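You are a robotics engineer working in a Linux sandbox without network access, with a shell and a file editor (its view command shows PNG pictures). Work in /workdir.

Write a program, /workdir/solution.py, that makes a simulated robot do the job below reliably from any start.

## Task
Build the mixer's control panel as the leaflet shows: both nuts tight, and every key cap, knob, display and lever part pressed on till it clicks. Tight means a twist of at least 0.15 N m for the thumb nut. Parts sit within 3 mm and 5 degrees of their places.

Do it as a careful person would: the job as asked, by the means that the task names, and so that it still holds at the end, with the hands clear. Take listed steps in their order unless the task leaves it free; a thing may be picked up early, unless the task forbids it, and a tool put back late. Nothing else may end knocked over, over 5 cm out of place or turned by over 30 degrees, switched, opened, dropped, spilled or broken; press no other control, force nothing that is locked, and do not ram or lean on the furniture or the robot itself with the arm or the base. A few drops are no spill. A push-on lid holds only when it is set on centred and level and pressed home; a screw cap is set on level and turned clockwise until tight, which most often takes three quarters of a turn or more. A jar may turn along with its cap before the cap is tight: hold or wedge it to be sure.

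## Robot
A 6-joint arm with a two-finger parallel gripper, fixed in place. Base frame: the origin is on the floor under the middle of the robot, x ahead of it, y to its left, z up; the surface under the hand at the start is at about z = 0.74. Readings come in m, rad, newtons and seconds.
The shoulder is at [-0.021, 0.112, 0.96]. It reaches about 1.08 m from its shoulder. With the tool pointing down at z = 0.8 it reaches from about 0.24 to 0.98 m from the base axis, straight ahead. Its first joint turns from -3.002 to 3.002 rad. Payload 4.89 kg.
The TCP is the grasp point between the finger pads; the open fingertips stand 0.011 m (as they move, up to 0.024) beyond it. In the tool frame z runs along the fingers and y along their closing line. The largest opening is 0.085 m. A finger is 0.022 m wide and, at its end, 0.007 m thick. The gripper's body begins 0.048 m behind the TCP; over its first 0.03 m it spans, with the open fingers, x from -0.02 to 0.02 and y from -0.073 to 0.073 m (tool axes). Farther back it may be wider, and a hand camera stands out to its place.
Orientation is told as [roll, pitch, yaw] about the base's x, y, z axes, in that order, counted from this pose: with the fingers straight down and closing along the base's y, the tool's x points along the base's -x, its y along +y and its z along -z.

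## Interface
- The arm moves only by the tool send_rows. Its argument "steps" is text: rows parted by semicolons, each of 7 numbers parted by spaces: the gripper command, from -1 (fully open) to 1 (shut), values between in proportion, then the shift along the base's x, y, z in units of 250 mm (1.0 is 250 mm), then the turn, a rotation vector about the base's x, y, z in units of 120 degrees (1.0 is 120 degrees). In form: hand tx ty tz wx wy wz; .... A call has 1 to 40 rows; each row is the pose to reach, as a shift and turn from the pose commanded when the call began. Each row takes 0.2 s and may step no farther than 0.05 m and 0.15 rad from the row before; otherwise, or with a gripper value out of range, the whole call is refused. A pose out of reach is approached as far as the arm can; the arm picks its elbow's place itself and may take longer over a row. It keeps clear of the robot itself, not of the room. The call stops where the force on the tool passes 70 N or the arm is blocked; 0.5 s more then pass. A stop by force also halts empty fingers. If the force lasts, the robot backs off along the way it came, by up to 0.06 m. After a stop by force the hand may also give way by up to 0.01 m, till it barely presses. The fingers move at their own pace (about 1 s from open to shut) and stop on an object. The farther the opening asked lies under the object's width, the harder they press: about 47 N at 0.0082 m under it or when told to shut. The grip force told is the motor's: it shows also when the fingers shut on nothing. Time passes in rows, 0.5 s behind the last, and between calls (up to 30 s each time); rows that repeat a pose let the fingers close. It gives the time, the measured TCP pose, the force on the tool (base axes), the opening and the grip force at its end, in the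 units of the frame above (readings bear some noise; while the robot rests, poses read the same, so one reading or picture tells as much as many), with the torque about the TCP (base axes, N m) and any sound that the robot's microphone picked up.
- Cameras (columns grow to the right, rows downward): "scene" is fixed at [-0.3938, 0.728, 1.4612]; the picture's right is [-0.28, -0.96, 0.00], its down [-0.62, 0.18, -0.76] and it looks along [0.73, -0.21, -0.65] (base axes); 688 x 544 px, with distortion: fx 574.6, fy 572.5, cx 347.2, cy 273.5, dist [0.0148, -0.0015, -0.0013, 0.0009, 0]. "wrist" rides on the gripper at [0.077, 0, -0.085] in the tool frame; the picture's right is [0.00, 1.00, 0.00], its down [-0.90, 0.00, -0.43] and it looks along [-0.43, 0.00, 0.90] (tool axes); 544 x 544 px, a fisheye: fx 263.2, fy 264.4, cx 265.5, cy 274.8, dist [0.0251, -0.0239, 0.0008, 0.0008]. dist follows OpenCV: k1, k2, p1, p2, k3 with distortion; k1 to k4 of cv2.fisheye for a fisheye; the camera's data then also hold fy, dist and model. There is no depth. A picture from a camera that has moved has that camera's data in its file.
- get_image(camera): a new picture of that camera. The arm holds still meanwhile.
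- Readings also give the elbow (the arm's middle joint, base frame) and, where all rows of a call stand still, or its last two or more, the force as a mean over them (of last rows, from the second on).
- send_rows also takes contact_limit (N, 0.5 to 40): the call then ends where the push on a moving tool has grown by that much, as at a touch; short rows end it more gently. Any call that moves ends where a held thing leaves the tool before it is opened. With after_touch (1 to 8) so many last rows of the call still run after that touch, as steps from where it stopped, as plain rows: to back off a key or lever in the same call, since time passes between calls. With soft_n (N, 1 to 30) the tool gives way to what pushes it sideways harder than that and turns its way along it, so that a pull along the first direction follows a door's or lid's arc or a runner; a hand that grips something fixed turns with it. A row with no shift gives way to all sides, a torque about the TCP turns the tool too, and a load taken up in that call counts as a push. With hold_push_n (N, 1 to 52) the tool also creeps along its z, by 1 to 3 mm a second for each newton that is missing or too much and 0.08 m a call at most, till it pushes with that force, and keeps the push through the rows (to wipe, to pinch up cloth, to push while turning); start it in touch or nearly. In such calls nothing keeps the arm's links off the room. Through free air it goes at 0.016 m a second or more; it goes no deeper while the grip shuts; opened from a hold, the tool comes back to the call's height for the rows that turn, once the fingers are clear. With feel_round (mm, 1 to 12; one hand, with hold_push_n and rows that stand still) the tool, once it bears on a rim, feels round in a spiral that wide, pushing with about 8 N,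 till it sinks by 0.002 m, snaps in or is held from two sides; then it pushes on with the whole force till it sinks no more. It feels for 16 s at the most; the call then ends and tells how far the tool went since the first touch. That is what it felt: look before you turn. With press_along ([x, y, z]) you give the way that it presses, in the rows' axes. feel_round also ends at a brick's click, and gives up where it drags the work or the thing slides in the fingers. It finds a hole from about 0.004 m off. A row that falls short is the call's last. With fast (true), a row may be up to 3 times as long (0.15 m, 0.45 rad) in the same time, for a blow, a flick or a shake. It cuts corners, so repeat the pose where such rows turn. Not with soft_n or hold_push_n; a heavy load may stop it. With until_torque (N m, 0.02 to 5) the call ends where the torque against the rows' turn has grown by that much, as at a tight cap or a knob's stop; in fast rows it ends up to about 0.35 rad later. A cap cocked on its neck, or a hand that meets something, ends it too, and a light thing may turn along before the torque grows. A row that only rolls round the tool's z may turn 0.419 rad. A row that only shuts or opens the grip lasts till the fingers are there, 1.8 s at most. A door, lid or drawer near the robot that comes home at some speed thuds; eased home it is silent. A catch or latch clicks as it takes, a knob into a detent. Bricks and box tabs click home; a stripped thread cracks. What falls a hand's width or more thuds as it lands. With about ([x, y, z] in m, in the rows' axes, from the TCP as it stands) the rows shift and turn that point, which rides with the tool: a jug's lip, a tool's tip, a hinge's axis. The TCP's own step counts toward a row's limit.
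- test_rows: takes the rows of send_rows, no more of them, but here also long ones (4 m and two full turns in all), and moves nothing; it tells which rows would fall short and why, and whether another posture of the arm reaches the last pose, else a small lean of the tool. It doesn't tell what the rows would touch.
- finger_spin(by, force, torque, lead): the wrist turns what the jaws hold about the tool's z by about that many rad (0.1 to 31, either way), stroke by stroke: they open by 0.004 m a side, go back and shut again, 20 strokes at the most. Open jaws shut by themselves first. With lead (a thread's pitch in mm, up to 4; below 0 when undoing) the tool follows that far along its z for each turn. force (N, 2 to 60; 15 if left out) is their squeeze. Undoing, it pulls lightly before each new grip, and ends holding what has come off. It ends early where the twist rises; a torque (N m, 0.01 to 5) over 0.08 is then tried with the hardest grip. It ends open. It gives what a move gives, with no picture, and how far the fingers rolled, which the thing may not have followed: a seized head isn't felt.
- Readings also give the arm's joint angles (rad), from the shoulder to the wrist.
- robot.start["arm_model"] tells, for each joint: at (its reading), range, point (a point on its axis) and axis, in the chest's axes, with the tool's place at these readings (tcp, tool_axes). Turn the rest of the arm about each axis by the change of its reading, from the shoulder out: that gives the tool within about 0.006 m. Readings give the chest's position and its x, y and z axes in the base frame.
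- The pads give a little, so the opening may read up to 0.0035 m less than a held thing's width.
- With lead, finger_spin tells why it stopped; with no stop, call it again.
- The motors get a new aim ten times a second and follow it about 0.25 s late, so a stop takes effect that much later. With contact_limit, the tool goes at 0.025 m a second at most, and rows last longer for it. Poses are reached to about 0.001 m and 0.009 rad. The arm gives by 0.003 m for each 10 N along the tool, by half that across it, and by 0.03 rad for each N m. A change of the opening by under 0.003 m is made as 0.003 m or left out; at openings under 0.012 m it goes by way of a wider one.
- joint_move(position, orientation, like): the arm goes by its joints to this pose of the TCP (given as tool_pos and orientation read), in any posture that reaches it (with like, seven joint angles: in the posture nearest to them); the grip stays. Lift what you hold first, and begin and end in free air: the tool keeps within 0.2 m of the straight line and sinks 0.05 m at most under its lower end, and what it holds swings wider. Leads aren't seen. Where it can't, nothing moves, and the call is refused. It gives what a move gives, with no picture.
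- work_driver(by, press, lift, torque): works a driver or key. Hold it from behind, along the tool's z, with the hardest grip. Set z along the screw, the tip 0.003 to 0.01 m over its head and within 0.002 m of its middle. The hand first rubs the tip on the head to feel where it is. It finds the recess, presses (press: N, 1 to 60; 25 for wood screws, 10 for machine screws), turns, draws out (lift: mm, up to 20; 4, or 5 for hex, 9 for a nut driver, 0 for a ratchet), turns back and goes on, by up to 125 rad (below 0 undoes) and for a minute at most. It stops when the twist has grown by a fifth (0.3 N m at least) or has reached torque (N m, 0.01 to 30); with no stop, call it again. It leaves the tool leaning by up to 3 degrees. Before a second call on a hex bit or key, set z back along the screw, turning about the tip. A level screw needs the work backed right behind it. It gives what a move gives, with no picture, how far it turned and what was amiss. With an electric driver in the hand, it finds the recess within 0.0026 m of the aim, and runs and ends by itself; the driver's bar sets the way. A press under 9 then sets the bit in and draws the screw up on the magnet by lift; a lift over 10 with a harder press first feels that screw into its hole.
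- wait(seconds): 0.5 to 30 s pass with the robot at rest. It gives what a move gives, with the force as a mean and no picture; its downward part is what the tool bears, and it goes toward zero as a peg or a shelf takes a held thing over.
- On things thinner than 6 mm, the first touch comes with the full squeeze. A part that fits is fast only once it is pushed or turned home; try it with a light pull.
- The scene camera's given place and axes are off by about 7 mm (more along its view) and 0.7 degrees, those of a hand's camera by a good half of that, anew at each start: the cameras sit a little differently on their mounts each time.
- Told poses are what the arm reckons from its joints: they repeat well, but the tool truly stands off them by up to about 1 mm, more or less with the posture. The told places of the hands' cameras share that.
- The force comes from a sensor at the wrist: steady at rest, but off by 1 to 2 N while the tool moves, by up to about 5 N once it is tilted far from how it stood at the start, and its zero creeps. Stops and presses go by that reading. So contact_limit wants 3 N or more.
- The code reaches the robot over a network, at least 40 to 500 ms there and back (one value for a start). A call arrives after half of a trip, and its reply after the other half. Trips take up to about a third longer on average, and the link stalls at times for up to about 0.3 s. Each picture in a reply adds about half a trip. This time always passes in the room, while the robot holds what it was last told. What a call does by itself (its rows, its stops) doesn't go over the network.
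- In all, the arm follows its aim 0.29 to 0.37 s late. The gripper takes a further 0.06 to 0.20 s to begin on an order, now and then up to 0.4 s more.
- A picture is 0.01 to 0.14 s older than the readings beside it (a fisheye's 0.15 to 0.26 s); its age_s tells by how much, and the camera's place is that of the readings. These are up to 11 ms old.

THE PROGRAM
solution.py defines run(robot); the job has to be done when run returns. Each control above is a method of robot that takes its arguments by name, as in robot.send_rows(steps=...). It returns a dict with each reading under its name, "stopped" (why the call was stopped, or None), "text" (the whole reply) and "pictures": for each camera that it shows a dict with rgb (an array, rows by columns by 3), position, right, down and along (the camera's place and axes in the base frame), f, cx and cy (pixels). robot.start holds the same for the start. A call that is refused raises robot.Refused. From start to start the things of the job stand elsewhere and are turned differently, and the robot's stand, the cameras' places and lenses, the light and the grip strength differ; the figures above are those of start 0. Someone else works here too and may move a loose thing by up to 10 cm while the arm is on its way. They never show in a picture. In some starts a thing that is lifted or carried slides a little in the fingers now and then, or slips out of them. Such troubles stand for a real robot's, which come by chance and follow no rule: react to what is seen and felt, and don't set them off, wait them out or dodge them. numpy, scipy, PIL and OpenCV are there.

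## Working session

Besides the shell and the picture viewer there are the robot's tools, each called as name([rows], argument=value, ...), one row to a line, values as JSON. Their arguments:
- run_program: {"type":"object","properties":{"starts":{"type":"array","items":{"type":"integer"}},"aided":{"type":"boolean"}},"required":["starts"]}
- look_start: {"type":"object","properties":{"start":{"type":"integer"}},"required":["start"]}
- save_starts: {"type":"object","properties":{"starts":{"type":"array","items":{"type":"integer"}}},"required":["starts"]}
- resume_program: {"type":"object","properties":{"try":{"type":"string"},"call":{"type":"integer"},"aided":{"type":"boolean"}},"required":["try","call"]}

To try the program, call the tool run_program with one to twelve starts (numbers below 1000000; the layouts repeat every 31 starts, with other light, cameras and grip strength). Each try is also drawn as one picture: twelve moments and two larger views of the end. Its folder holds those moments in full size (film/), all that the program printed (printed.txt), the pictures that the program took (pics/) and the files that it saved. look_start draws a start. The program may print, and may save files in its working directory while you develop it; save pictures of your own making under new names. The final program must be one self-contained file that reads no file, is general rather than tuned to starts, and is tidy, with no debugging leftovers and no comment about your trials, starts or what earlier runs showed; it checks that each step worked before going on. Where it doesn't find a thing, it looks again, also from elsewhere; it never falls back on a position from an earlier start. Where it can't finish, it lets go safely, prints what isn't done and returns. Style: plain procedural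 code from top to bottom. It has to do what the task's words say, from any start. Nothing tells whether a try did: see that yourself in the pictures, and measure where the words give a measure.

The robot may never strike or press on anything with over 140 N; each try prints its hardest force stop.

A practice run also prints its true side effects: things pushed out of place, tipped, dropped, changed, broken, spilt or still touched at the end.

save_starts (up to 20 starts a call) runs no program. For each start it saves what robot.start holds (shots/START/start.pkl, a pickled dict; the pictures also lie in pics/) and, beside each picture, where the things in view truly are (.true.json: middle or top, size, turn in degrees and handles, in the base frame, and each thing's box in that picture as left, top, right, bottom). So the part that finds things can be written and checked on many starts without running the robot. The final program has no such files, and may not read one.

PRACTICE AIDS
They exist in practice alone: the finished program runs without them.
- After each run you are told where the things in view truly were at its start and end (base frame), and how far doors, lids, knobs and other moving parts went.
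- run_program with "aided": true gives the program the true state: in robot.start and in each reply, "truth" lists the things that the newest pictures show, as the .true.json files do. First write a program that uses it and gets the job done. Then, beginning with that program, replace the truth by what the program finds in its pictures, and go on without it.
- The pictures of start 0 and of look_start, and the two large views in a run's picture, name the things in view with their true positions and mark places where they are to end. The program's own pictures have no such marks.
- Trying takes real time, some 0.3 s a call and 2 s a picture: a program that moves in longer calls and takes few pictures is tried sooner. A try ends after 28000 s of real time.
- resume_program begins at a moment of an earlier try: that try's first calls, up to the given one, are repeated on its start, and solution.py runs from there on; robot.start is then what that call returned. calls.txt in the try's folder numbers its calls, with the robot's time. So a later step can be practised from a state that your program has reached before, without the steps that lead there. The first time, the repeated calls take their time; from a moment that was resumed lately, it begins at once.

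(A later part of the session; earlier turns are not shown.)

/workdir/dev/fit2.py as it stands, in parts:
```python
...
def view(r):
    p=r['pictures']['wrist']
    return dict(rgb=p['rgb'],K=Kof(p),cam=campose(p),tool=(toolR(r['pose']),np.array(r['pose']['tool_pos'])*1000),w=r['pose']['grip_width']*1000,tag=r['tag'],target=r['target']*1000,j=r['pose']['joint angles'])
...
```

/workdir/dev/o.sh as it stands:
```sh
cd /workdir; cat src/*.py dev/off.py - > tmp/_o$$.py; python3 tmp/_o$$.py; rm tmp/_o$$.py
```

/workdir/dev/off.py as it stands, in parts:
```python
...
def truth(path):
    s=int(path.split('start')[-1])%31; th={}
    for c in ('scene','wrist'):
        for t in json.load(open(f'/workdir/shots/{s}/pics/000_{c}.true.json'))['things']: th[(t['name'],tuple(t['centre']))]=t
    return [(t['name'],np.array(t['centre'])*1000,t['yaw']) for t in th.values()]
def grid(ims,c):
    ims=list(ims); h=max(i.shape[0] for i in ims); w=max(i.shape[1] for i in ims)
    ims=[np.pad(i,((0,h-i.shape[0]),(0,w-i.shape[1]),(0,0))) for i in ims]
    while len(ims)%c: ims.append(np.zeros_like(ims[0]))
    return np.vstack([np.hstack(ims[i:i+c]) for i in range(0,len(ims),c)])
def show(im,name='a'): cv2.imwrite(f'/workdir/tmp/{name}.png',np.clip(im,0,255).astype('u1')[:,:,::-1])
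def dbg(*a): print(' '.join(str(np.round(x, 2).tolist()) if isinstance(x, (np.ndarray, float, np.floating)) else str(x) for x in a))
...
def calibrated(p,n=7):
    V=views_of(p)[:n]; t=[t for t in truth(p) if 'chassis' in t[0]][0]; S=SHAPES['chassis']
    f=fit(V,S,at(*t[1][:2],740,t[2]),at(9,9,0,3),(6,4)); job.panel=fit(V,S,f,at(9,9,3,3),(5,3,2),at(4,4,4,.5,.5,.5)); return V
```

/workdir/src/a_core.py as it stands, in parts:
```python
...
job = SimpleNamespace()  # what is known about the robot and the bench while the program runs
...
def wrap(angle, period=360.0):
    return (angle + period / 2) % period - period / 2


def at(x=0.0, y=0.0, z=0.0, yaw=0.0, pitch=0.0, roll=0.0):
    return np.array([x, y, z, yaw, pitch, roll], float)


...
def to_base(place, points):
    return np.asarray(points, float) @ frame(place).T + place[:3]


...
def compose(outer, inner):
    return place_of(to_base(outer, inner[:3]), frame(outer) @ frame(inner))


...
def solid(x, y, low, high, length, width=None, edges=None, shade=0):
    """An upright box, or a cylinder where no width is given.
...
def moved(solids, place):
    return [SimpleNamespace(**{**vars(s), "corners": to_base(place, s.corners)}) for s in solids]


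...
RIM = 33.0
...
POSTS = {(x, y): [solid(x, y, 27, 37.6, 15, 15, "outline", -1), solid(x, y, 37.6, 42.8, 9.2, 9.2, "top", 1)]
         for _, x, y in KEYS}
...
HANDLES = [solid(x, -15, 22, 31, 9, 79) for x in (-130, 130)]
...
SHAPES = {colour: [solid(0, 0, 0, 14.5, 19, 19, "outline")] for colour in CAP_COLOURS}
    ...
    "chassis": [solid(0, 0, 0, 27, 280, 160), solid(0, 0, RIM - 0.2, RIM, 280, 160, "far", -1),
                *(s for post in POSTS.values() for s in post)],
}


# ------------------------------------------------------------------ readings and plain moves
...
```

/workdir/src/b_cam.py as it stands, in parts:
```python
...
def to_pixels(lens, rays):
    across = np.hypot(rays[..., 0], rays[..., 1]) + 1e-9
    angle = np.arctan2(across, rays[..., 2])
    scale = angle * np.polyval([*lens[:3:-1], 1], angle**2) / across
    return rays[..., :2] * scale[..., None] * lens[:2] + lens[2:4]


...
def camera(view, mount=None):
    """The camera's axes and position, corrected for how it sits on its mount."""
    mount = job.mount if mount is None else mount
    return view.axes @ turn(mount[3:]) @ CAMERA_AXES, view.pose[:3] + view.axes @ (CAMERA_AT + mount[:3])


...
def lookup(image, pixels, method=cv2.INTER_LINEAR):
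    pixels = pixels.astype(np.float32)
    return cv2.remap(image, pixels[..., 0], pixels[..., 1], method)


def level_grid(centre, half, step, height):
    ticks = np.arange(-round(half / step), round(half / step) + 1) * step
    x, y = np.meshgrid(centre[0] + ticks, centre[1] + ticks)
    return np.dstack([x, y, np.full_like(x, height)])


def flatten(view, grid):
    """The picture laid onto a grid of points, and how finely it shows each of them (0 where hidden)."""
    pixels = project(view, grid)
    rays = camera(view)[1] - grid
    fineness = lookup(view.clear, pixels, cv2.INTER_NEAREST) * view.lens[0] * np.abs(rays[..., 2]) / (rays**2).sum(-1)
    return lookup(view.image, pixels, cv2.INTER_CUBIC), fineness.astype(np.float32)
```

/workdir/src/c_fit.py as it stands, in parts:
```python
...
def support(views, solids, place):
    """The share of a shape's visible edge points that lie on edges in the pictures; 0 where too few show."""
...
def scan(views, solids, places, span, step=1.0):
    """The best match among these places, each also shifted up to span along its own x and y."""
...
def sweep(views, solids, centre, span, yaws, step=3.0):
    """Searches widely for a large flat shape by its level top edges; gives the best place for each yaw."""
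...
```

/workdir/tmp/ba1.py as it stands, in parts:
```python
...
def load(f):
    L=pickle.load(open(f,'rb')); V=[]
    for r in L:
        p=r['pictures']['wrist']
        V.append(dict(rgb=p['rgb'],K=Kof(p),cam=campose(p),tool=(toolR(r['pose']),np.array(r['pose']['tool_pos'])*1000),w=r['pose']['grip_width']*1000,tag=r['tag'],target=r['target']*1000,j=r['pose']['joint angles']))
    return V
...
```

View /workdir/tmp/a.png

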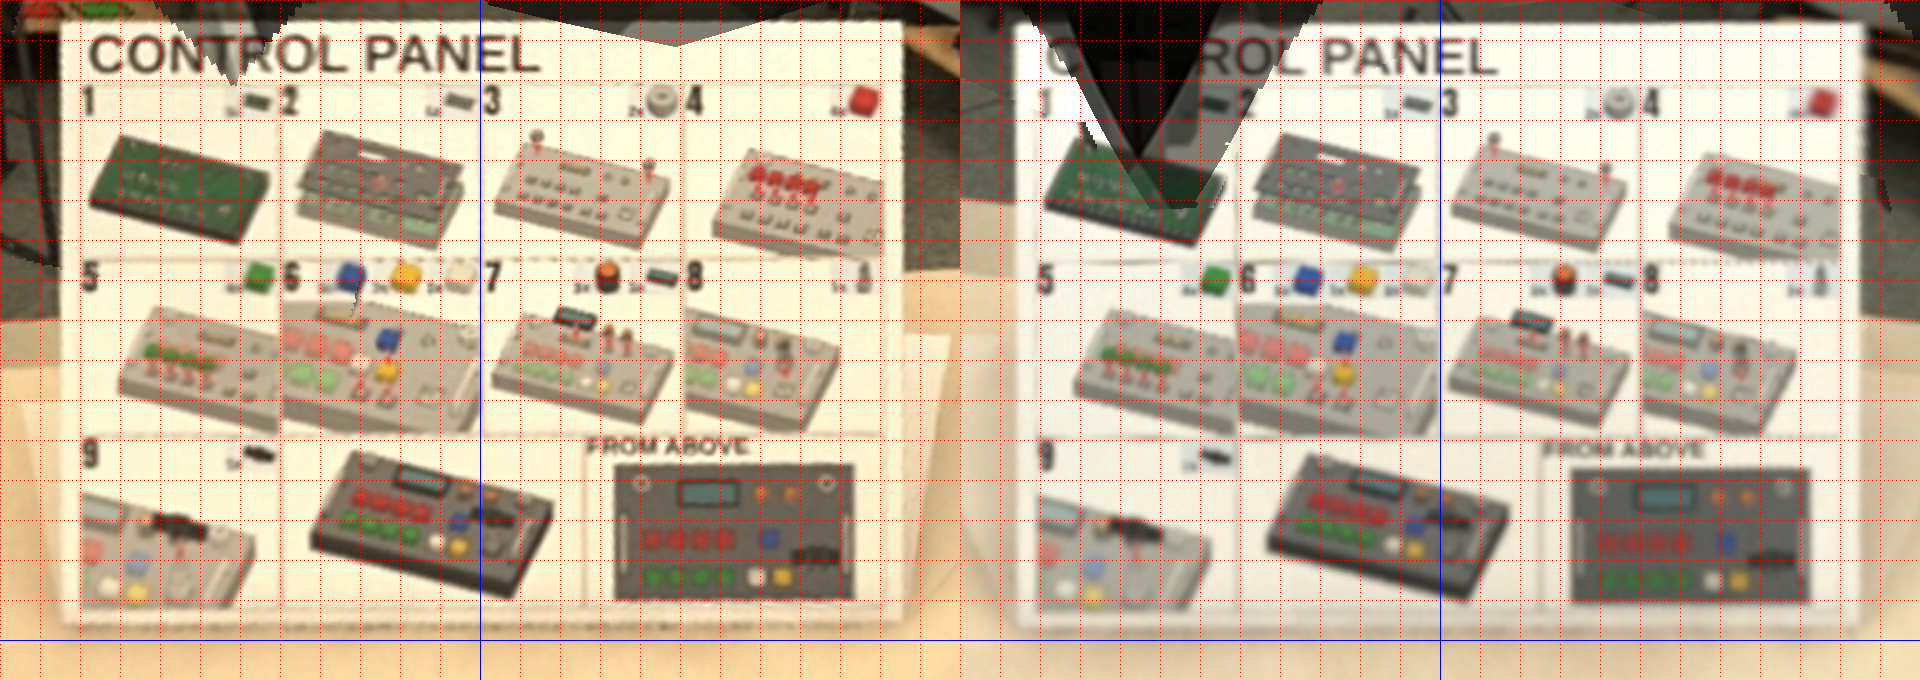

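```bash
cd /workdir; python3 - <<'E'
s=open('src/a_core.py').read()
s=s.replace('''                *(s for post in POSTS.values() for s in post)],
''','''                *(s for post in POSTS.values() for s in post)],
    "leaflet": moved([solid(0, 158, -0.2, 0, 420, 300, "top"), solid(126, 53, -0.2, 0, 120, 68, "top", -1),
                      solid(0, 146, -0.2, 0, 402, 87, "top")], at(roll=60)),
''')
open('src/a_core.py','w').write(s)
E
cat > src/d_spot.py <<'E'


# ------------------------------------------------------------------ finding the small parts

TABLE_TINT = np.array([220.0, 195.0, 150.0])


def tint(image):
    return np.log((image[..., ::2] + 8) / (image[..., 1:2] + 8))


def smoothed(image, weight, size):
    small = cv2.resize(np.dstack([image * weight[..., None], weight]), None, fx=0.25, fy=0.25, interpolation=cv2.INTER_AREA)
    small = cv2.GaussianBlur(small, (0, 0), size / 4) + 0.01 * small.mean((0, 1))
    return cv2.resize(small[..., :3] / (small[..., 3:] + 1e-9), image.shape[1::-1])


def against_table(image, seen):
    """The picture as it would be with the table in its usual tint, and which pixels show bare table."""
    tints, light = tint(np.maximum(image, 0)), image.mean(2)
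    bare = seen & (tints[..., 0] - tints[..., 1] > 0.08) & (tints[..., 0] > -0.03) & (light > 80)
    if bare.sum() < 500:
        return image, bare & False
    bare &= np.linalg.norm(tints - np.median(tints[bare], axis=0), axis=2) < 0.12
    for size in (40, 20):
        table = smoothed(image, bare.astype(np.float32), size)
        even = np.maximum(image, 0) / (table + 1e-3) * TABLE_TINT
        bare = seen & (np.linalg.norm(tint(even) - tint(TABLE_TINT), axis=2) < 0.11) & (even.mean(2) > 100)
    return even, bare
E
dev/o.sh <<'E'
ims=[]
for p in sorted(glob.glob('runs/013*')):
    V=calibrated(p); S=SHAPES['leaflet']; t0=time.time()
    P=sweep(V,S,at(680,720,740),330,np.arange(-90,1,2.),4.)
    L=scan(V,S,[P[0]],(60,4),2.); L=fit(V,S,L,at(10,10,0,2),(4,2)); dbg(p[-2:],P[0],P[1],L,support(V,S,L),time.time()-t0)
    for v in (V[1],V[5]):
        g=level_grid(camera(v)[1],420,1.4,752); im,f=flatten(v,g); e,b=against_table(im,f>.25)
        ims.append((e*(f>.25)[...,None]*(1-.6*b[...,None])+b[...,None]*[0,0,60])[40:520:1,40:520])
show(grid(ims,4))
E
```

```text
42 [616.0, 824.0, 740.0, -48.0, 0.0, 0.0] [616.0, 820.0, 740.0, -46.0, 0.0, 0.0] [615.34, 822.18, 740.0, -46.6, -0.0, 0.0] 0.98 2.06
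43 [644.0, 760.0, 740.0, -50.0, 0.0, 0.0] [644.0, 756.0, 740.0, -48.0, 0.0, 0.0] [644.08, 760.28, 740.0, -49.52, -0.0, 0.0] 0.98 2.01
49 [628.0, 824.0, 740.0, -46.0, 0.0, 0.0] [628.0, 820.0, 740.0, -44.0, 0.0, 0.0] [628.29, 822.2, 740.0, -44.73, -0.0, 0.0] 0.9 1.99
50 [640.0, 640.0, 740.0, -36.0, 0.0, 0.0] [640.0, 636.0, 740.0, -34.0, 0.0, 0.0] [638.31, 639.71, 740.0, -35.38, -0.0, 0.0] 0.94 2.01
56 [660.0, 728.0, 740.0, -46.0, 0.0, 0.0] [660.0, 724.0, 740.0, -44.0, 0.0, 0.0] [660.52, 725.19, 740.0, -44.97, -0.0, 0.0] 0.98 1.97
57 [768.0, 728.0, 740.0, -46.0, 0.0, 0.0] [768.0, 724.0, 740.0, -44.0, 0.0, 0.0] [770.02, 726.5, 740.0, -45.31, -0.0, 0.0] 0.99 2.02
```

View /workdir/tmp/a.png

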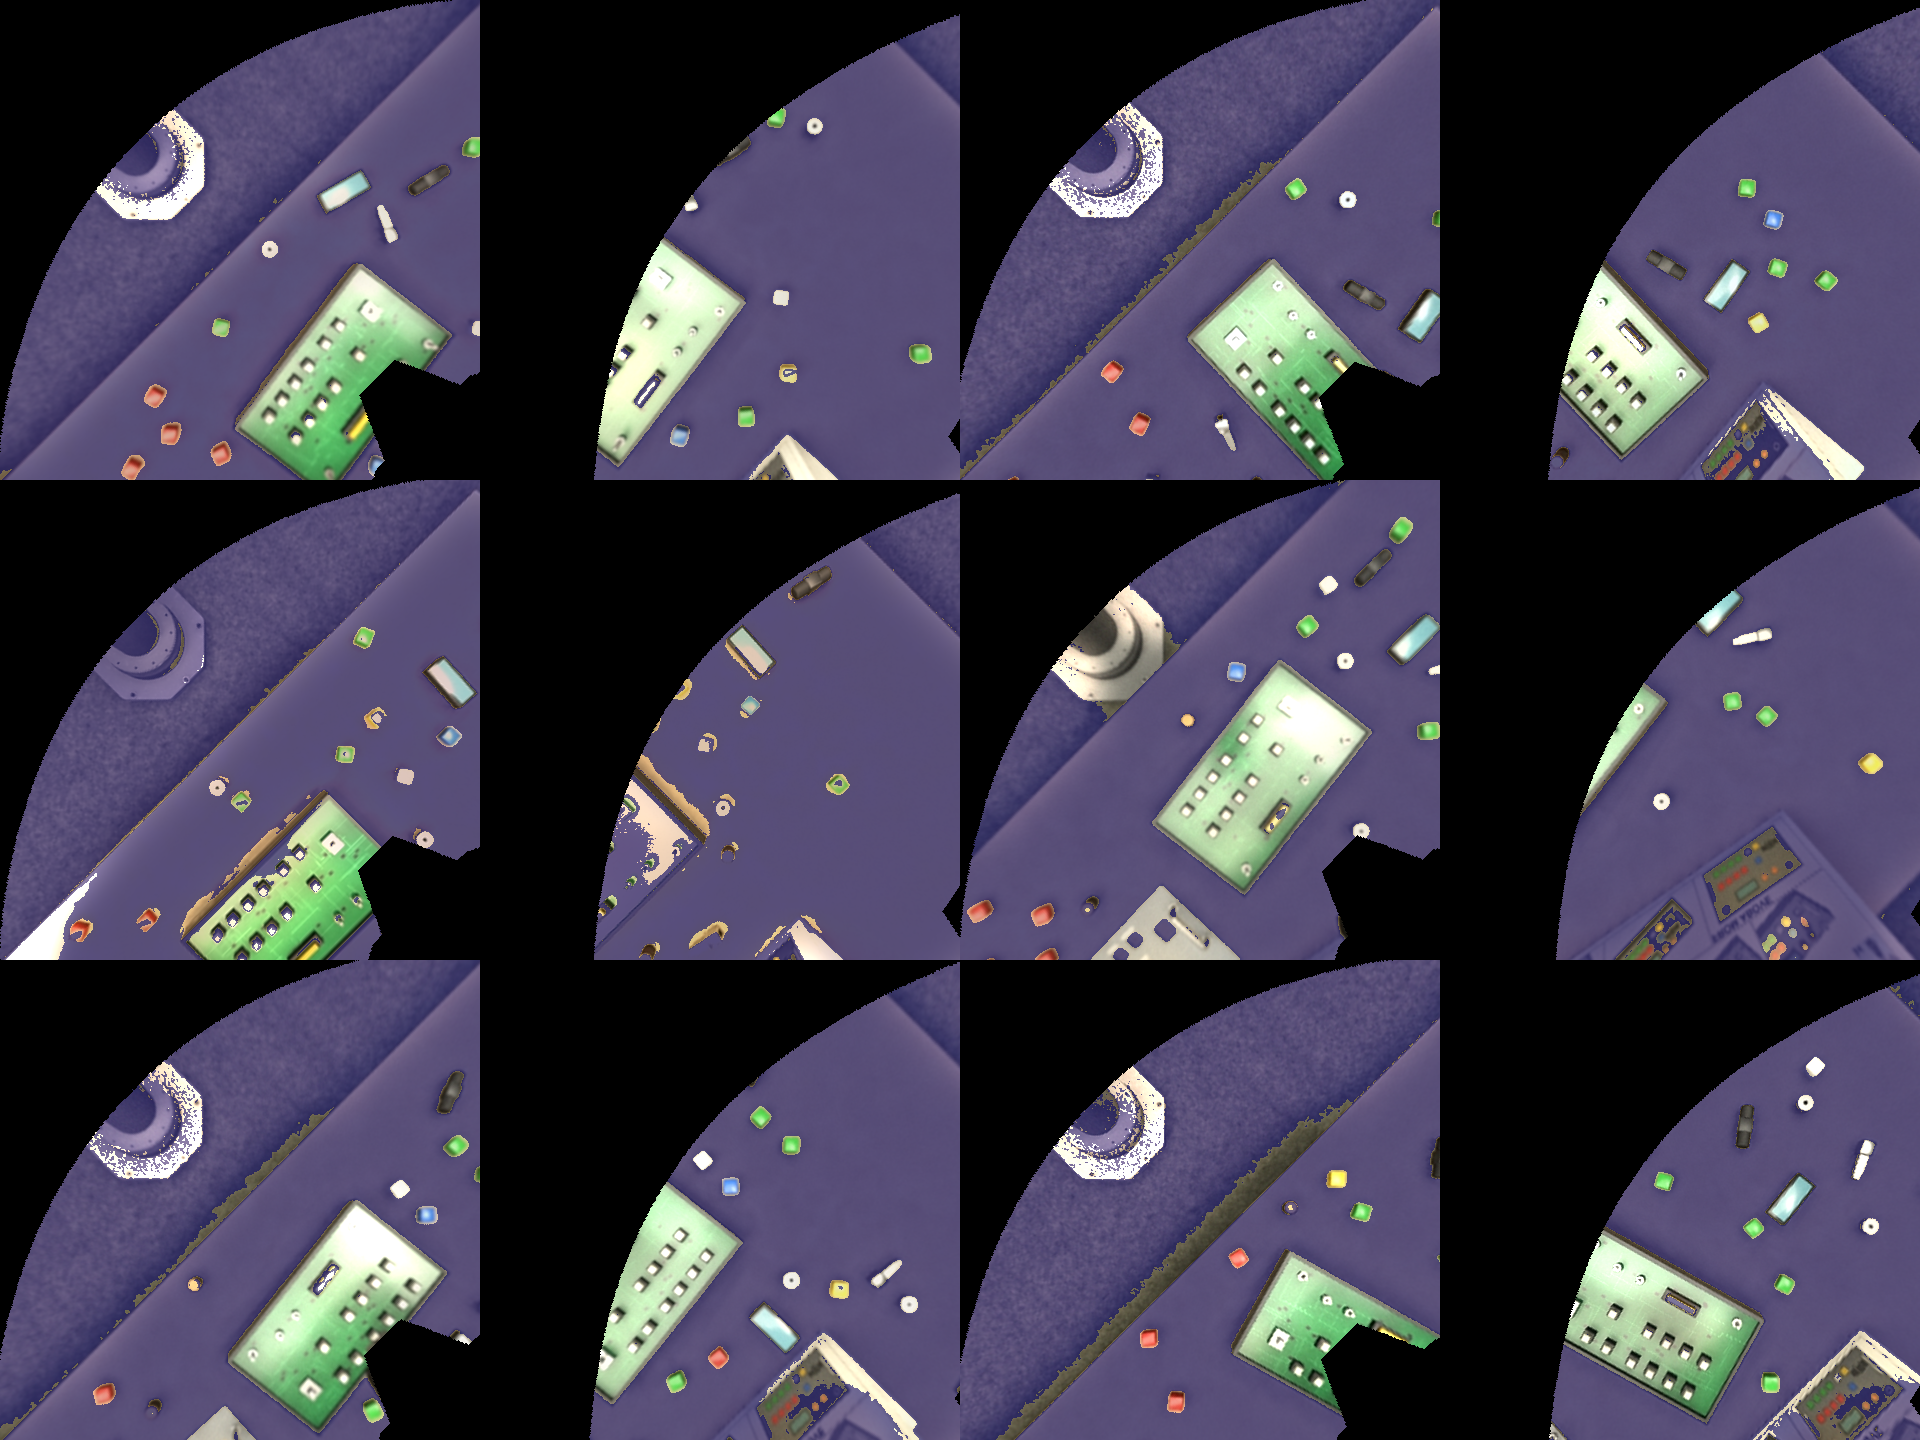

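```bash
cd /workdir; cat > src/d_spot.py <<'E'


# ------------------------------------------------------------------ finding the small parts

TABLE_COLOUR = np.array([220, 195, 150], np.float32)
EASEL = [np.array([[x, y, z] for x in (-210, 210) for y, z in ((0, 0), (154, 267), (175, 0))])]


def tint(image):
    return np.log((image[..., ::2] + 8) / (image[..., 1:2] + 8))


def without_large_things(view):
    """The same view with the panel, the face plate, the leaflet and whatever the hand holds masked out."""
    bodies = [to_base(job.leaflet, EASEL[0])] if job.leaflet is not None else []
    bodies += [s.corners for s in moved(panel_solids(), job.panel)]
    if not job.plate_on:
        bodies += [s.corners for s in moved(SHAPES["plate"], job.plate)]
    if job.held:
        bodies += [s.corners for s in moved(SHAPES[job.held.kind], compose(view.pose, job.held.place))]
    mask, (axes, eye) = np.zeros_like(view.clear), camera(view)
    for corners in bodies:
        if len(corners) <= 8:
            corners = np.linspace(corners[:, None], corners[None], 9).reshape(-1, 3)
        rays = (corners - eye) @ axes
        rays = rays[rays[:, 2] > 0]
        if len(rays):
            cv2.fillConvexPoly(mask, cv2.convexHull(to_pixels(view.lens, rays).astype(np.int32)), 1)
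    return SimpleNamespace(**{**vars(view), "clear": view.clear & (1 - cv2.dilate(mask, np.ones((5, 5))))})


def against_table(image, seen, step):
    """The picture as it would be with the table in its usual colour, and where the table lies."""
    tints, light = tint(image), image.mean(2)
    warm = seen & (tints[..., 0] - tints[..., 1] > 0.04) & (tints[..., 0] > -0.04) & (light > 90)
    if warm.sum() * step**2 < 2000:
        return image, seen & False
    warm &= light > 0.7 * np.percentile(light[warm], 90)
    usual = np.median(image[warm], axis=0)
    coarse = cv2.resize(np.where(seen[..., None], image, usual), None, fx=step / 4, fy=step / 4, interpolation=cv2.INTER_AREA)
    ground = cv2.resize(cv2.medianBlur(coarse.astype(np.uint8), 19), image.shape[1::-1]).astype(np.float32) + 1
    like = (np.linalg.norm(tint(ground) - tint(usual), axis=2) < 0.2) & (ground.mean(2) > 0.62 * usual.mean())
    return image / ground * TABLE_COLOUR, seen & like & (tint(ground)[..., 0] > tint(usual)[0] - 0.1)


def name_blob(even, inside, length, width, step):
    """Tells which part a patch of the picture is, by its size and colours."""
    hue, saturation, light = cv2.cvtColor(even, cv2.COLOR_RGB2HSV).transpose(2, 0, 1)
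    dark = np.mean(light[inside] < 110)
    if length > 45:
        glass = np.mean(((hue > 140) & (hue < 230) & (saturation > 0.1))[inside])
        return "display" if glass > 0.15 or (length > 68 and width > 32) else "grip" if dark > 0.35 else "stem"
    hues = {"red": (0, 14, 0.4), "yellow": (47, 9, 0.52), "green": (115, 40, 0.25), "blue": (215, 25, 0.25)}
    shares = {name: np.mean(((np.abs(wrap(hue - middle)) < half) & (saturation > least) & (light > 70))[inside])
              for name, (middle, half, least) in hues.items()}
    colour = max(shares, key=shares.get)
    if shares[colour] > 0.2:
        return colour
    grey = even.mean(2)
    pit = cv2.morphologyEx(grey, cv2.MORPH_BLACKHAT, cv2.getStructuringElement(cv2.MORPH_ELLIPSE, (int(11 / step) | 1,) * 2))
    core = cv2.distanceTransform(inside.astype(np.uint8), cv2.DIST_L2, 3) * step
    pale = np.mean((saturation < 0.22)[core > 0.4 * core.max()])
    if pale < 0.25 and np.percentile(light[inside], 10) < 150:
        return "knob"
    return "nut" if pit[core > 0.6 * core.max()].max() > 45 else "white"


def spot(view):
    """The small parts that a picture shows on the table, and a test for points where it shows bare table."""
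    eye = camera(view)[1]
    height = eye[2] - job.table
    step = np.clip(height / 280, 0.8, 1.4)
    grid = level_grid(eye, 1.25 * height, step, job.table + 10)
    image, fineness = flatten(without_large_things(view), grid)
    even, table = against_table(np.clip(image, 0, 255), fineness > 0, step)
    level = np.log(even + 25)
    sharp = np.abs(cv2.GaussianBlur(level, (0, 0), 1.0) - cv2.GaussianBlur(level, (0, 0), 2.0)).max(2)
    odd = np.linalg.norm(tint(cv2.GaussianBlur(even, (0, 0), 0.8)) - tint(TABLE_COLOUR), axis=2) > 0.12
    odd = (odd | (even.mean(2) < 95) | (sharp > 0.035)) & table
    odd = cv2.morphologyEx(odd.astype(np.uint8), cv2.MORPH_CLOSE, cv2.getStructuringElement(cv2.MORPH_ELLIPSE, (5, 5)))
    things, bare = [], (table & (odd == 0)).astype(np.uint8)
    for outline in cv2.findContours(odd, cv2.RETR_EXTERNAL, cv2.CHAIN_APPROX_NONE)[0]:
        cv2.drawContours(bare, [outline], 0, 0, -1)
        outline = cv2.convexHull(outline)
        middle, sides, angle = cv2.minAreaRect(outline)
        width, length = np.sort(sides) * step
        if not (width > 13 and 16 < length < 95 and width < 52):
            continue
        x, y, w, h = cv2.boundingRect(outline)
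        patch = np.s_[max(y - 6, 0):y + h + 6, max(x - 6, 0):x + w + 6]
        inside = cv2.drawContours(np.zeros_like(odd), [outline], 0, 1, -1)[patch]
        if np.mean(table[patch][cv2.dilate(inside, np.ones((7, 7))) > inside]) > 0.85:
            place = at(*(grid[0, 0, :2] + np.array(middle) * step), job.table, angle + 90 * (sides[0] < sides[1]))
            kind = name_blob(even[patch], inside > 0, length, width, step)
            things.append(SimpleNamespace(kind=kind, place=place, fineness=fineness[patch][inside > 0].mean()))
    bare = cv2.distanceTransform(bare, cv2.DIST_L2, 3) * step
    return things, lambda points: lookup(bare, (np.atleast_2d(points)[None, :, :2] - grid[0, 0, :2]) / step)[0]


def panel_solids():
    """The panel as far as it is built."""
    if not job.plate_on:
        return SHAPES["chassis"]
    taken = {tuple(seat[:2]) for _, seat in job.fitted}
    solids = [solid(0, 0, 0, RIM + 3, 280, 160, "far"), *moved(HANDLES, at(z=RIM))]
    solids += [s for where, post in POSTS.items() if where not in taken for s in post if s.corners[-1, 2] > 37.9]
    return solids + [s for kind, seat in job.fitted for s in moved(SHAPES[kind], seat)]
E
cat >> dev/off.py <<'E'
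def surveyed(p):
    V=calibrated(p); job.plate_on=False; job.held=None; job.fitted=[]; job.table=job.panel[2]
    import os
    f='/workdir/tmp/cache_'+p.split('/')[-1]+'.pkl'
    if not os.path.exists(f):
        t=[t for t in truth(p) if 'plate' in t[0]][0]; S=SHAPES['leaflet']
        P=sweep(V,S,at(680,720,740),330,np.arange(-90,1,2.),4.)
        pickle.dump((at(*t[1][:2],740,t[2]),fit(V,S,scan(V,S,[P[0]],(60,4),2.),at(10,10,0,2),(4,2))),open(f,'wb'))
    job.plate,job.leaflet=pickle.load(open(f,'rb')); return V
E
cat > tmp/t_spot.py <<'E'
ims=[]
for p in sorted(glob.glob('runs/013*')):
    V=surveyed(p); G=[]; t0=time.time()
    for v in V:
        for t in spot(v)[0]:
            g=[g for g in G if np.linalg.norm(g[0].place[:2]-t.place[:2])<18]
            t.v=v
            if g: g[0].append(t)
            else: G.append([t])
    print(p,len(G),round(time.time()-t0,1))
    T=truth(p); o=[]
    for g in G:
        g.sort(key=lambda t:-t.fineness); d=[np.linalg.norm(t[1][:2]-g[0].place[:2]) for t in T]; n=T[np.argmin(d)][0] if min(d)<15 else '?'
        ks=[t.kind for t in g]
        if n=='?' or len(set(ks))>1 or ks[0] not in n: o.append(f"{n}:{' '.join('%s%.0f'%(t.kind,t.fineness*100) for t in g)}"+('' if n!='?' else str(g[0].place[:2].round())))
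    print('   ',' | '.join(o),'MISSED',[t[0] for t in T[2:] if t[0] not in('face plate','panel chassis') and min(np.linalg.norm(t[1][:2]-g[0].place[:2]) for g in G)>8])
E
dev/o.sh < tmp/t_spot.py
```

```text
runs/013_start42 19 1.2
    yellow key cap:nut58 white44 yellow27 | ?:stem54 stem53[622. 334.] | ?:display58 display57[563. 288.] | ?:grip56 grip46[683. 272.] | ?:knob68 knob49 knob27[132. 751.] | ?:white22[-136. 1213.] MISSED []
runs/013_start43 19 1.2
    ?:stem68 stem48 stem45 stem25[455. 633.] | yellow key cap:white62 yellow40 yellow37 yellow36 yellow32 | ?:grip67 grip51 display42 display28[647. 438.] | ?:knob66 knob42 knob40 knob38[497. 708.] | ?:display67 display42[731. 467.] | ?:display25[702. 475.] MISSED []
runs/013_start49 19 1.2
    thumb nut:nut63 nut53 white37 | white key cap:white52 nut43 white29 | blue key cap:white69 blue46 nut46 | yellow key cap:nut57 yellow52 | ?:display63 display53 display44[711. 303.] | red key cap:nut67 nut40 stem25 | ?:knob64 knob40 knob36 knob36 knob32[565. 729.] | red key cap:nut60 nut36 | red key cap:nut59 nut42 | ?:white42[157. 479.] | ?:stem68 display50 grip33[797. 207.] | ?:stem57 stem45 display27[647. 712.] | red key cap:nut54 red37 nut30 MISSED []
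runs/013_start50 18 1.2
    thumb nut:nut65 nut53 nut35 white30 | audio knob:nut64 knob46 knob44 | ?:stem61 stem59 stem49 stem38[769. 280.] | ?:display61 display55 display41[720. 239.] | ?:grip63 grip40[661. 137.] | ?:knob61 knob43[261. 612.] MISSED []
runs/013_start56 18 1.3
    yellow key cap:white57 yellow35 yellow35 yellow29 | ?:grip62 display56 display39[714. 206.] | ?:knob59 knob56 knob42[295. 652.] | ?:grip25[715. 567.] | ?:stem51 stem36 stem29[899. 498.] MISSED []
runs/013_start57 18 1.2
    yellow key cap:yellow55 nut54 | ?:grip60 grip59 display49 display39[755. 295.] | ?:knob64 knob51 knob32[289. 770.] | ?:stem52 stem49 display27[922. 337.] | ?:display61[819. 397.] MISSED []
```

```bash
cd /workdir; ls; ls src dev runs; wc -l src/*.py dev/*; cat src/a_core.py
```

```text
dev
pics
runs
shots
solution.py
src
start0
tmp
dev:
b.sh
e1.py
e2.py
e3.py
e4.py
e5.py
e6.py
e7.py
e8.py
fit2.py
fitlib.py
lib0.py
o.sh
off.py
rec.py
s1.py
s2.py

runs:
002_start1
004_start0
005_start0
006_start0
007_start0
008_start0
009_start0
010_start0
011_start0
012_start0
013_start42
013_start43
013_start49
013_start50
013_start56
013_start57
014_start0

src:
a_core.py
b_cam.py
c_fit.py
d_spot.py
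  205 src/a_core.py
   82 src/b_cam.py
  161 src/c_fit.py
  107 src/d_spot.py
    1 dev/b.sh
   17 dev/e1.py
   22 dev/e2.py
   19 dev/e3.py
   22 dev/e4.py
   12 dev/e5.py
   15 dev/e6.py
    9 dev/e7.py
   11 dev/e8.py
   23 dev/fit2.py
  112 dev/fitlib.py
   78 dev/lib0.py
    1 dev/o.sh
   54 dev/off.py
   27 dev/rec.py
    9 dev/s1.py
   26 dev/s2.py
 1013 total
"""Builds the mixer's control panel in the leaflet's order.

Lengths are in mm and angles in degrees. A pose of the hand is (x, y, z, yaw, lean, side): lean tips
the fingers forward about their closing line, side tips them along it. A place of a thing is
(x, y, z, yaw, pitch, roll) in the same form, taken at the middle of its foot.
"""
from itertools import product
from types import SimpleNamespace

import cv2
import numpy as np
from scipy.optimize import least_squares
from scipy.spatial.transform import Rotation

job = SimpleNamespace()  # what is known about the robot and the bench while the program runs


# ------------------------------------------------------------------ geometry

DOWN = np.diag([-1.0, 1.0, -1.0])


def turn(vector):
    return Rotation.from_rotvec(np.radians(vector)).as_matrix()


def wrap(angle, period=360.0):
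    return (angle + period / 2) % period - period / 2


def at(x=0.0, y=0.0, z=0.0, yaw=0.0, pitch=0.0, roll=0.0):
    return np.array([x, y, z, yaw, pitch, roll], float)


def frame(place):
    return turn([0, 0, place[3]]) @ turn([place[5], -place[4], 0])


def place_of(point, axes):
    _, _, z, w = Rotation.from_matrix(axes).as_quat()
    yaw = wrap(2 * np.degrees(np.arctan2(z, w)))
    tip = Rotation.from_matrix(turn([0, 0, -yaw]) @ axes).as_rotvec(degrees=True)
    return np.array([*point, yaw, -tip[1], tip[0]])


def to_base(place, points):
    return np.asarray(points, float) @ frame(place).T + place[:3]


def to_local(place, points):
    return (np.asarray(points, float) - place[:3]) @ frame(place)


def compose(outer, inner):
    return place_of(to_base(outer, inner[:3]), frame(outer) @ frame(inner))


def inverse(place):
    return place_of(to_local(place, np.zeros(3)), frame(place).T)


def raised(pose, height):
    return pose + at(z=height)


# ------------------------------------------------------------------ the kit


def solid(x, y, low, high, length, width=None, edges=None, shade=0):
    """An upright box, or a cylinder where no width is given.

    edges names those to look for in a picture: "outline", "top", "both" of these, the "far" edges of
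    the top, or the near edges of a "hole". shade is 1 where it is brighter than its surroundings
    and -1 where it is darker.
    """
    if width is None:
        angles = np.arange(24) * np.pi / 12
        ring = np.c_[np.cos(angles), np.sin(angles)] * length / 2
    else:
        ring = np.array([[1, 1], [-1, 1], [-1, -1], [1, -1]]) * [length / 2, width / 2]
    corners = np.array([[x + a, y + b, z] for z in (low, high) for a, b in ring])
    return SimpleNamespace(corners=corners, edges=edges, shade=shade)


def moved(solids, place):
    return [SimpleNamespace(**{**vars(s), "corners": to_base(place, s.corners)}) for s in solids]


def extent(solids):
    corners = np.vstack([s.corners for s in solids])
    return corners.min(0), corners.max(0)


CAP_COLOURS = ("red", "green", "blue", "white", "yellow")
KEYS = [("red", x, -8) for x in (-95, -67, -39, -11)] + [("green", x, -52) for x in (-95, -67, -39, -11)]
KEYS += [("blue", 41, -8), ("white", 26, -52), ("yellow", 56, -52)]
STUDS, SHAFTS, HEADER, LEVER = [(-108, 58), (108, 58)], [(32, 46), (66, 46)], (-30, 46), (96, -31)
RIM = 33.0

# The leaflet's steps after the face plate: the part, its seat on the chassis, and the top of what takes it.
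STEPS = [("nut", at(x, y, 36), 48) for x, y in STUDS]
STEPS += [(colour, at(x, y, 37), 42.8) for colour, x, y in KEYS]
STEPS += [("knob", at(x, y, 36.6), 46.5) for x, y in SHAFTS]
STEPS += [("display", at(*HEADER, 36), 44), ("upright stem", at(*LEVER, 38), 49), ("grip", at(*LEVER, 83), 90)]

POSTS = {(x, y): [solid(x, y, 27, 37.6, 15, 15, "outline", -1), solid(x, y, 37.6, 42.8, 9.2, 9.2, "top", 1)]
         for _, x, y in KEYS}
POSTS |= {p: [solid(*p, 27, 34, 12, None, "top", 1), solid(*p, 34, 48, 5.2, None, "outline")] for p in STUDS}
POSTS |= {p: [solid(*p, 27, 36, 10.3, None, "top", 1), solid(*p, 36, 46.5, 4.8, None, "outline")] for p in SHAFTS}
POSTS[HEADER] = [solid(*HEADER, 27, 37.5, 52, 16, "outline", -1), solid(*HEADER, 37.5, 44, 38, 6, "top", 1)]
POSTS[LEVER] = [solid(*LEVER, 27, 38, 20, 26, "top"), solid(*LEVER, 38, 49, 8, 8, "top")]

CUTOUTS = {(x, y): solid(x, y, 0, 3, 18, 18, "hole") for _, x, y in KEYS}
CUTOUTS |= {p: solid(*p, 0, 3, 7.4, None, "hole") for p in STUDS}
CUTOUTS |= {p: solid(*p, 0, 3, 15, None, "hole") for p in SHAFTS}
CUTOUTS |= {HEADER: solid(*HEADER, 0, 3, 55, 19, "hole"), LEVER: solid(*LEVER, 0, 3, 23, 29, "hole")}
HANDLES = [solid(x, -15, 22, 31, 9, 79) for x in (-130, 130)]
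HANDLES += [solid(x, y, 3, 22, 11) for x in (-130, 130) for y in (-50, 20)]

# Each part's x runs along the finger pads and its y along their closing line.
SHAPES = {colour: [solid(0, 0, 0, 14.5, 19, 19, "outline")] for colour in CAP_COLOURS}
SHAPES |= {
    "nut": [solid(0, 0, 4, 16.3, 21.8, None, "both"), solid(0, 0, 16.2, 16.3, 6.5, None, "top", -1)],
    "knob": [solid(0, 0, 0, 18, 18.8, None, "outline", -1), solid(0, 0, 18, 18.3, 15.2, None, "top", 1)],
    "display": [solid(0, 0, 0, 15.3, 71.3, 30.8, "outline", -1), solid(0, 0, 15.3, 15.5, 63.3, 23.2, "top", 1)],
    "grip": [solid(0, 0, 0, 20, 19.5, 19, "outline", -1),
             *moved([solid(0, 0, -28.5, 28.5, 17.2, None, "outline", -1)], at(z=10.4, pitch=90))],
    "stem": [solid(0, 0, 0, 18, 20, 17.6, "both"), solid(22.5, 0, 3, 14, 25, 11.6, "both"),
             solid(38.5, 0, 4.5, 12, 7, 8, "both")],
    "upright stem": [solid(0, 0, 0, 20, 17.6, 17.6, "both"), solid(0, 0, 20, 45, 11.6, 11.6, "both"),
                     solid(0, 0, 45, 52, 8, 8, "both")],
    "plate": [solid(0, 0, 0, 3, 280, 160, "far"), *CUTOUTS.values(), *HANDLES],
    "chassis": [solid(0, 0, 0, 27, 280, 160), solid(0, 0, RIM - 0.2, RIM, 280, 160, "far", -1),
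                *(s for post in POSTS.values() for s in post)],
    "leaflet": moved([solid(0, 158, -0.2, 0, 420, 300, "top"), solid(126, 53, -0.2, 0, 120, 68, "top", -1),
                      solid(0, 146, -0.2, 0, 402, 87, "top")], at(roll=60)),
}


# ------------------------------------------------------------------ readings and plain moves


def note(reply):
    job.reply = reply
    axes = Rotation.from_euler("xyz", reply["orientation"]).as_matrix()
    job.pose = place_of(1000 * np.array(reply["tool_pos"]), axes)
    job.width = 1000 * reply["grip_width"]
    job.sounds += " " + str(reply.get("heard") or "")
    return reply


def bearing(point):
    return np.degrees(np.arctan2(point[1] - job.shoulder[1], point[0] - job.shoulder[0]))


def unwound(pose):
    """The same pose with its yaw counted the way the wrist can turn."""
    pose = np.array(pose, float)
    ahead = bearing(pose) - 10
    pose[3] = ahead + wrap(pose[3] - ahead)
    return pose


def between(waypoints, step=45.0, swing=8.0):
    poses = []
    for a, b in zip(waypoints, waypoints[1:]):
        a, b = unwound(a), unwound(b)
        count = max(np.linalg.norm(b[:3] - a[:3]) / step, np.linalg.norm(b[3:] - a[3:]) / swing, 1)
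        poses += list(np.linspace(a, b, int(np.ceil(count)) + 1)[1:])
    return poses


def send(poses, **options):
    grip = np.clip(1 - 2 * job.opening / 85, -1, 1)
    rows = []
    for pose in poses:
        swing = Rotation.from_matrix(frame(pose) @ frame(job.pose).T).as_rotvec(degrees=True)
        rows.append(" ".join("%.6f" % v for v in (grip, *(pose[:3] - job.pose[:3]) / 250, *swing / 120)))
    return note(job.robot.send_rows(steps="; ".join(rows), **options))


def move(*waypoints, step=45.0, rest=1, **options):
    """Goes through the waypoints; tells whether it got there without a stop."""
    poses = between([job.pose, *waypoints], step)
    poses += poses[-1:] * rest
    while poses:
        near = np.linalg.norm(np.array(poses)[:, 3:] - poses[0][3:], axis=1) < 150
        count = min(40, len(poses) if near.all() else np.argmin(near))
        if send(poses[:count], **options)["stopped"]:
            return False
        poses = poses[count:]
    return np.linalg.norm(job.pose[:3] - waypoints[-1][:3]) < 15


def settle(pose, within=0.3):
    """Trims the hand onto a pose in free air."""
    for _ in range(4):
        if np.abs(job.pose[:2] - pose[:2]).max() < within and np.abs(wrap(job.pose[3:] - pose[3:])).max() < within:
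            break
        move(pose)


def set_opening(opening):
    job.opening = opening
    send([job.pose] * 3)
```

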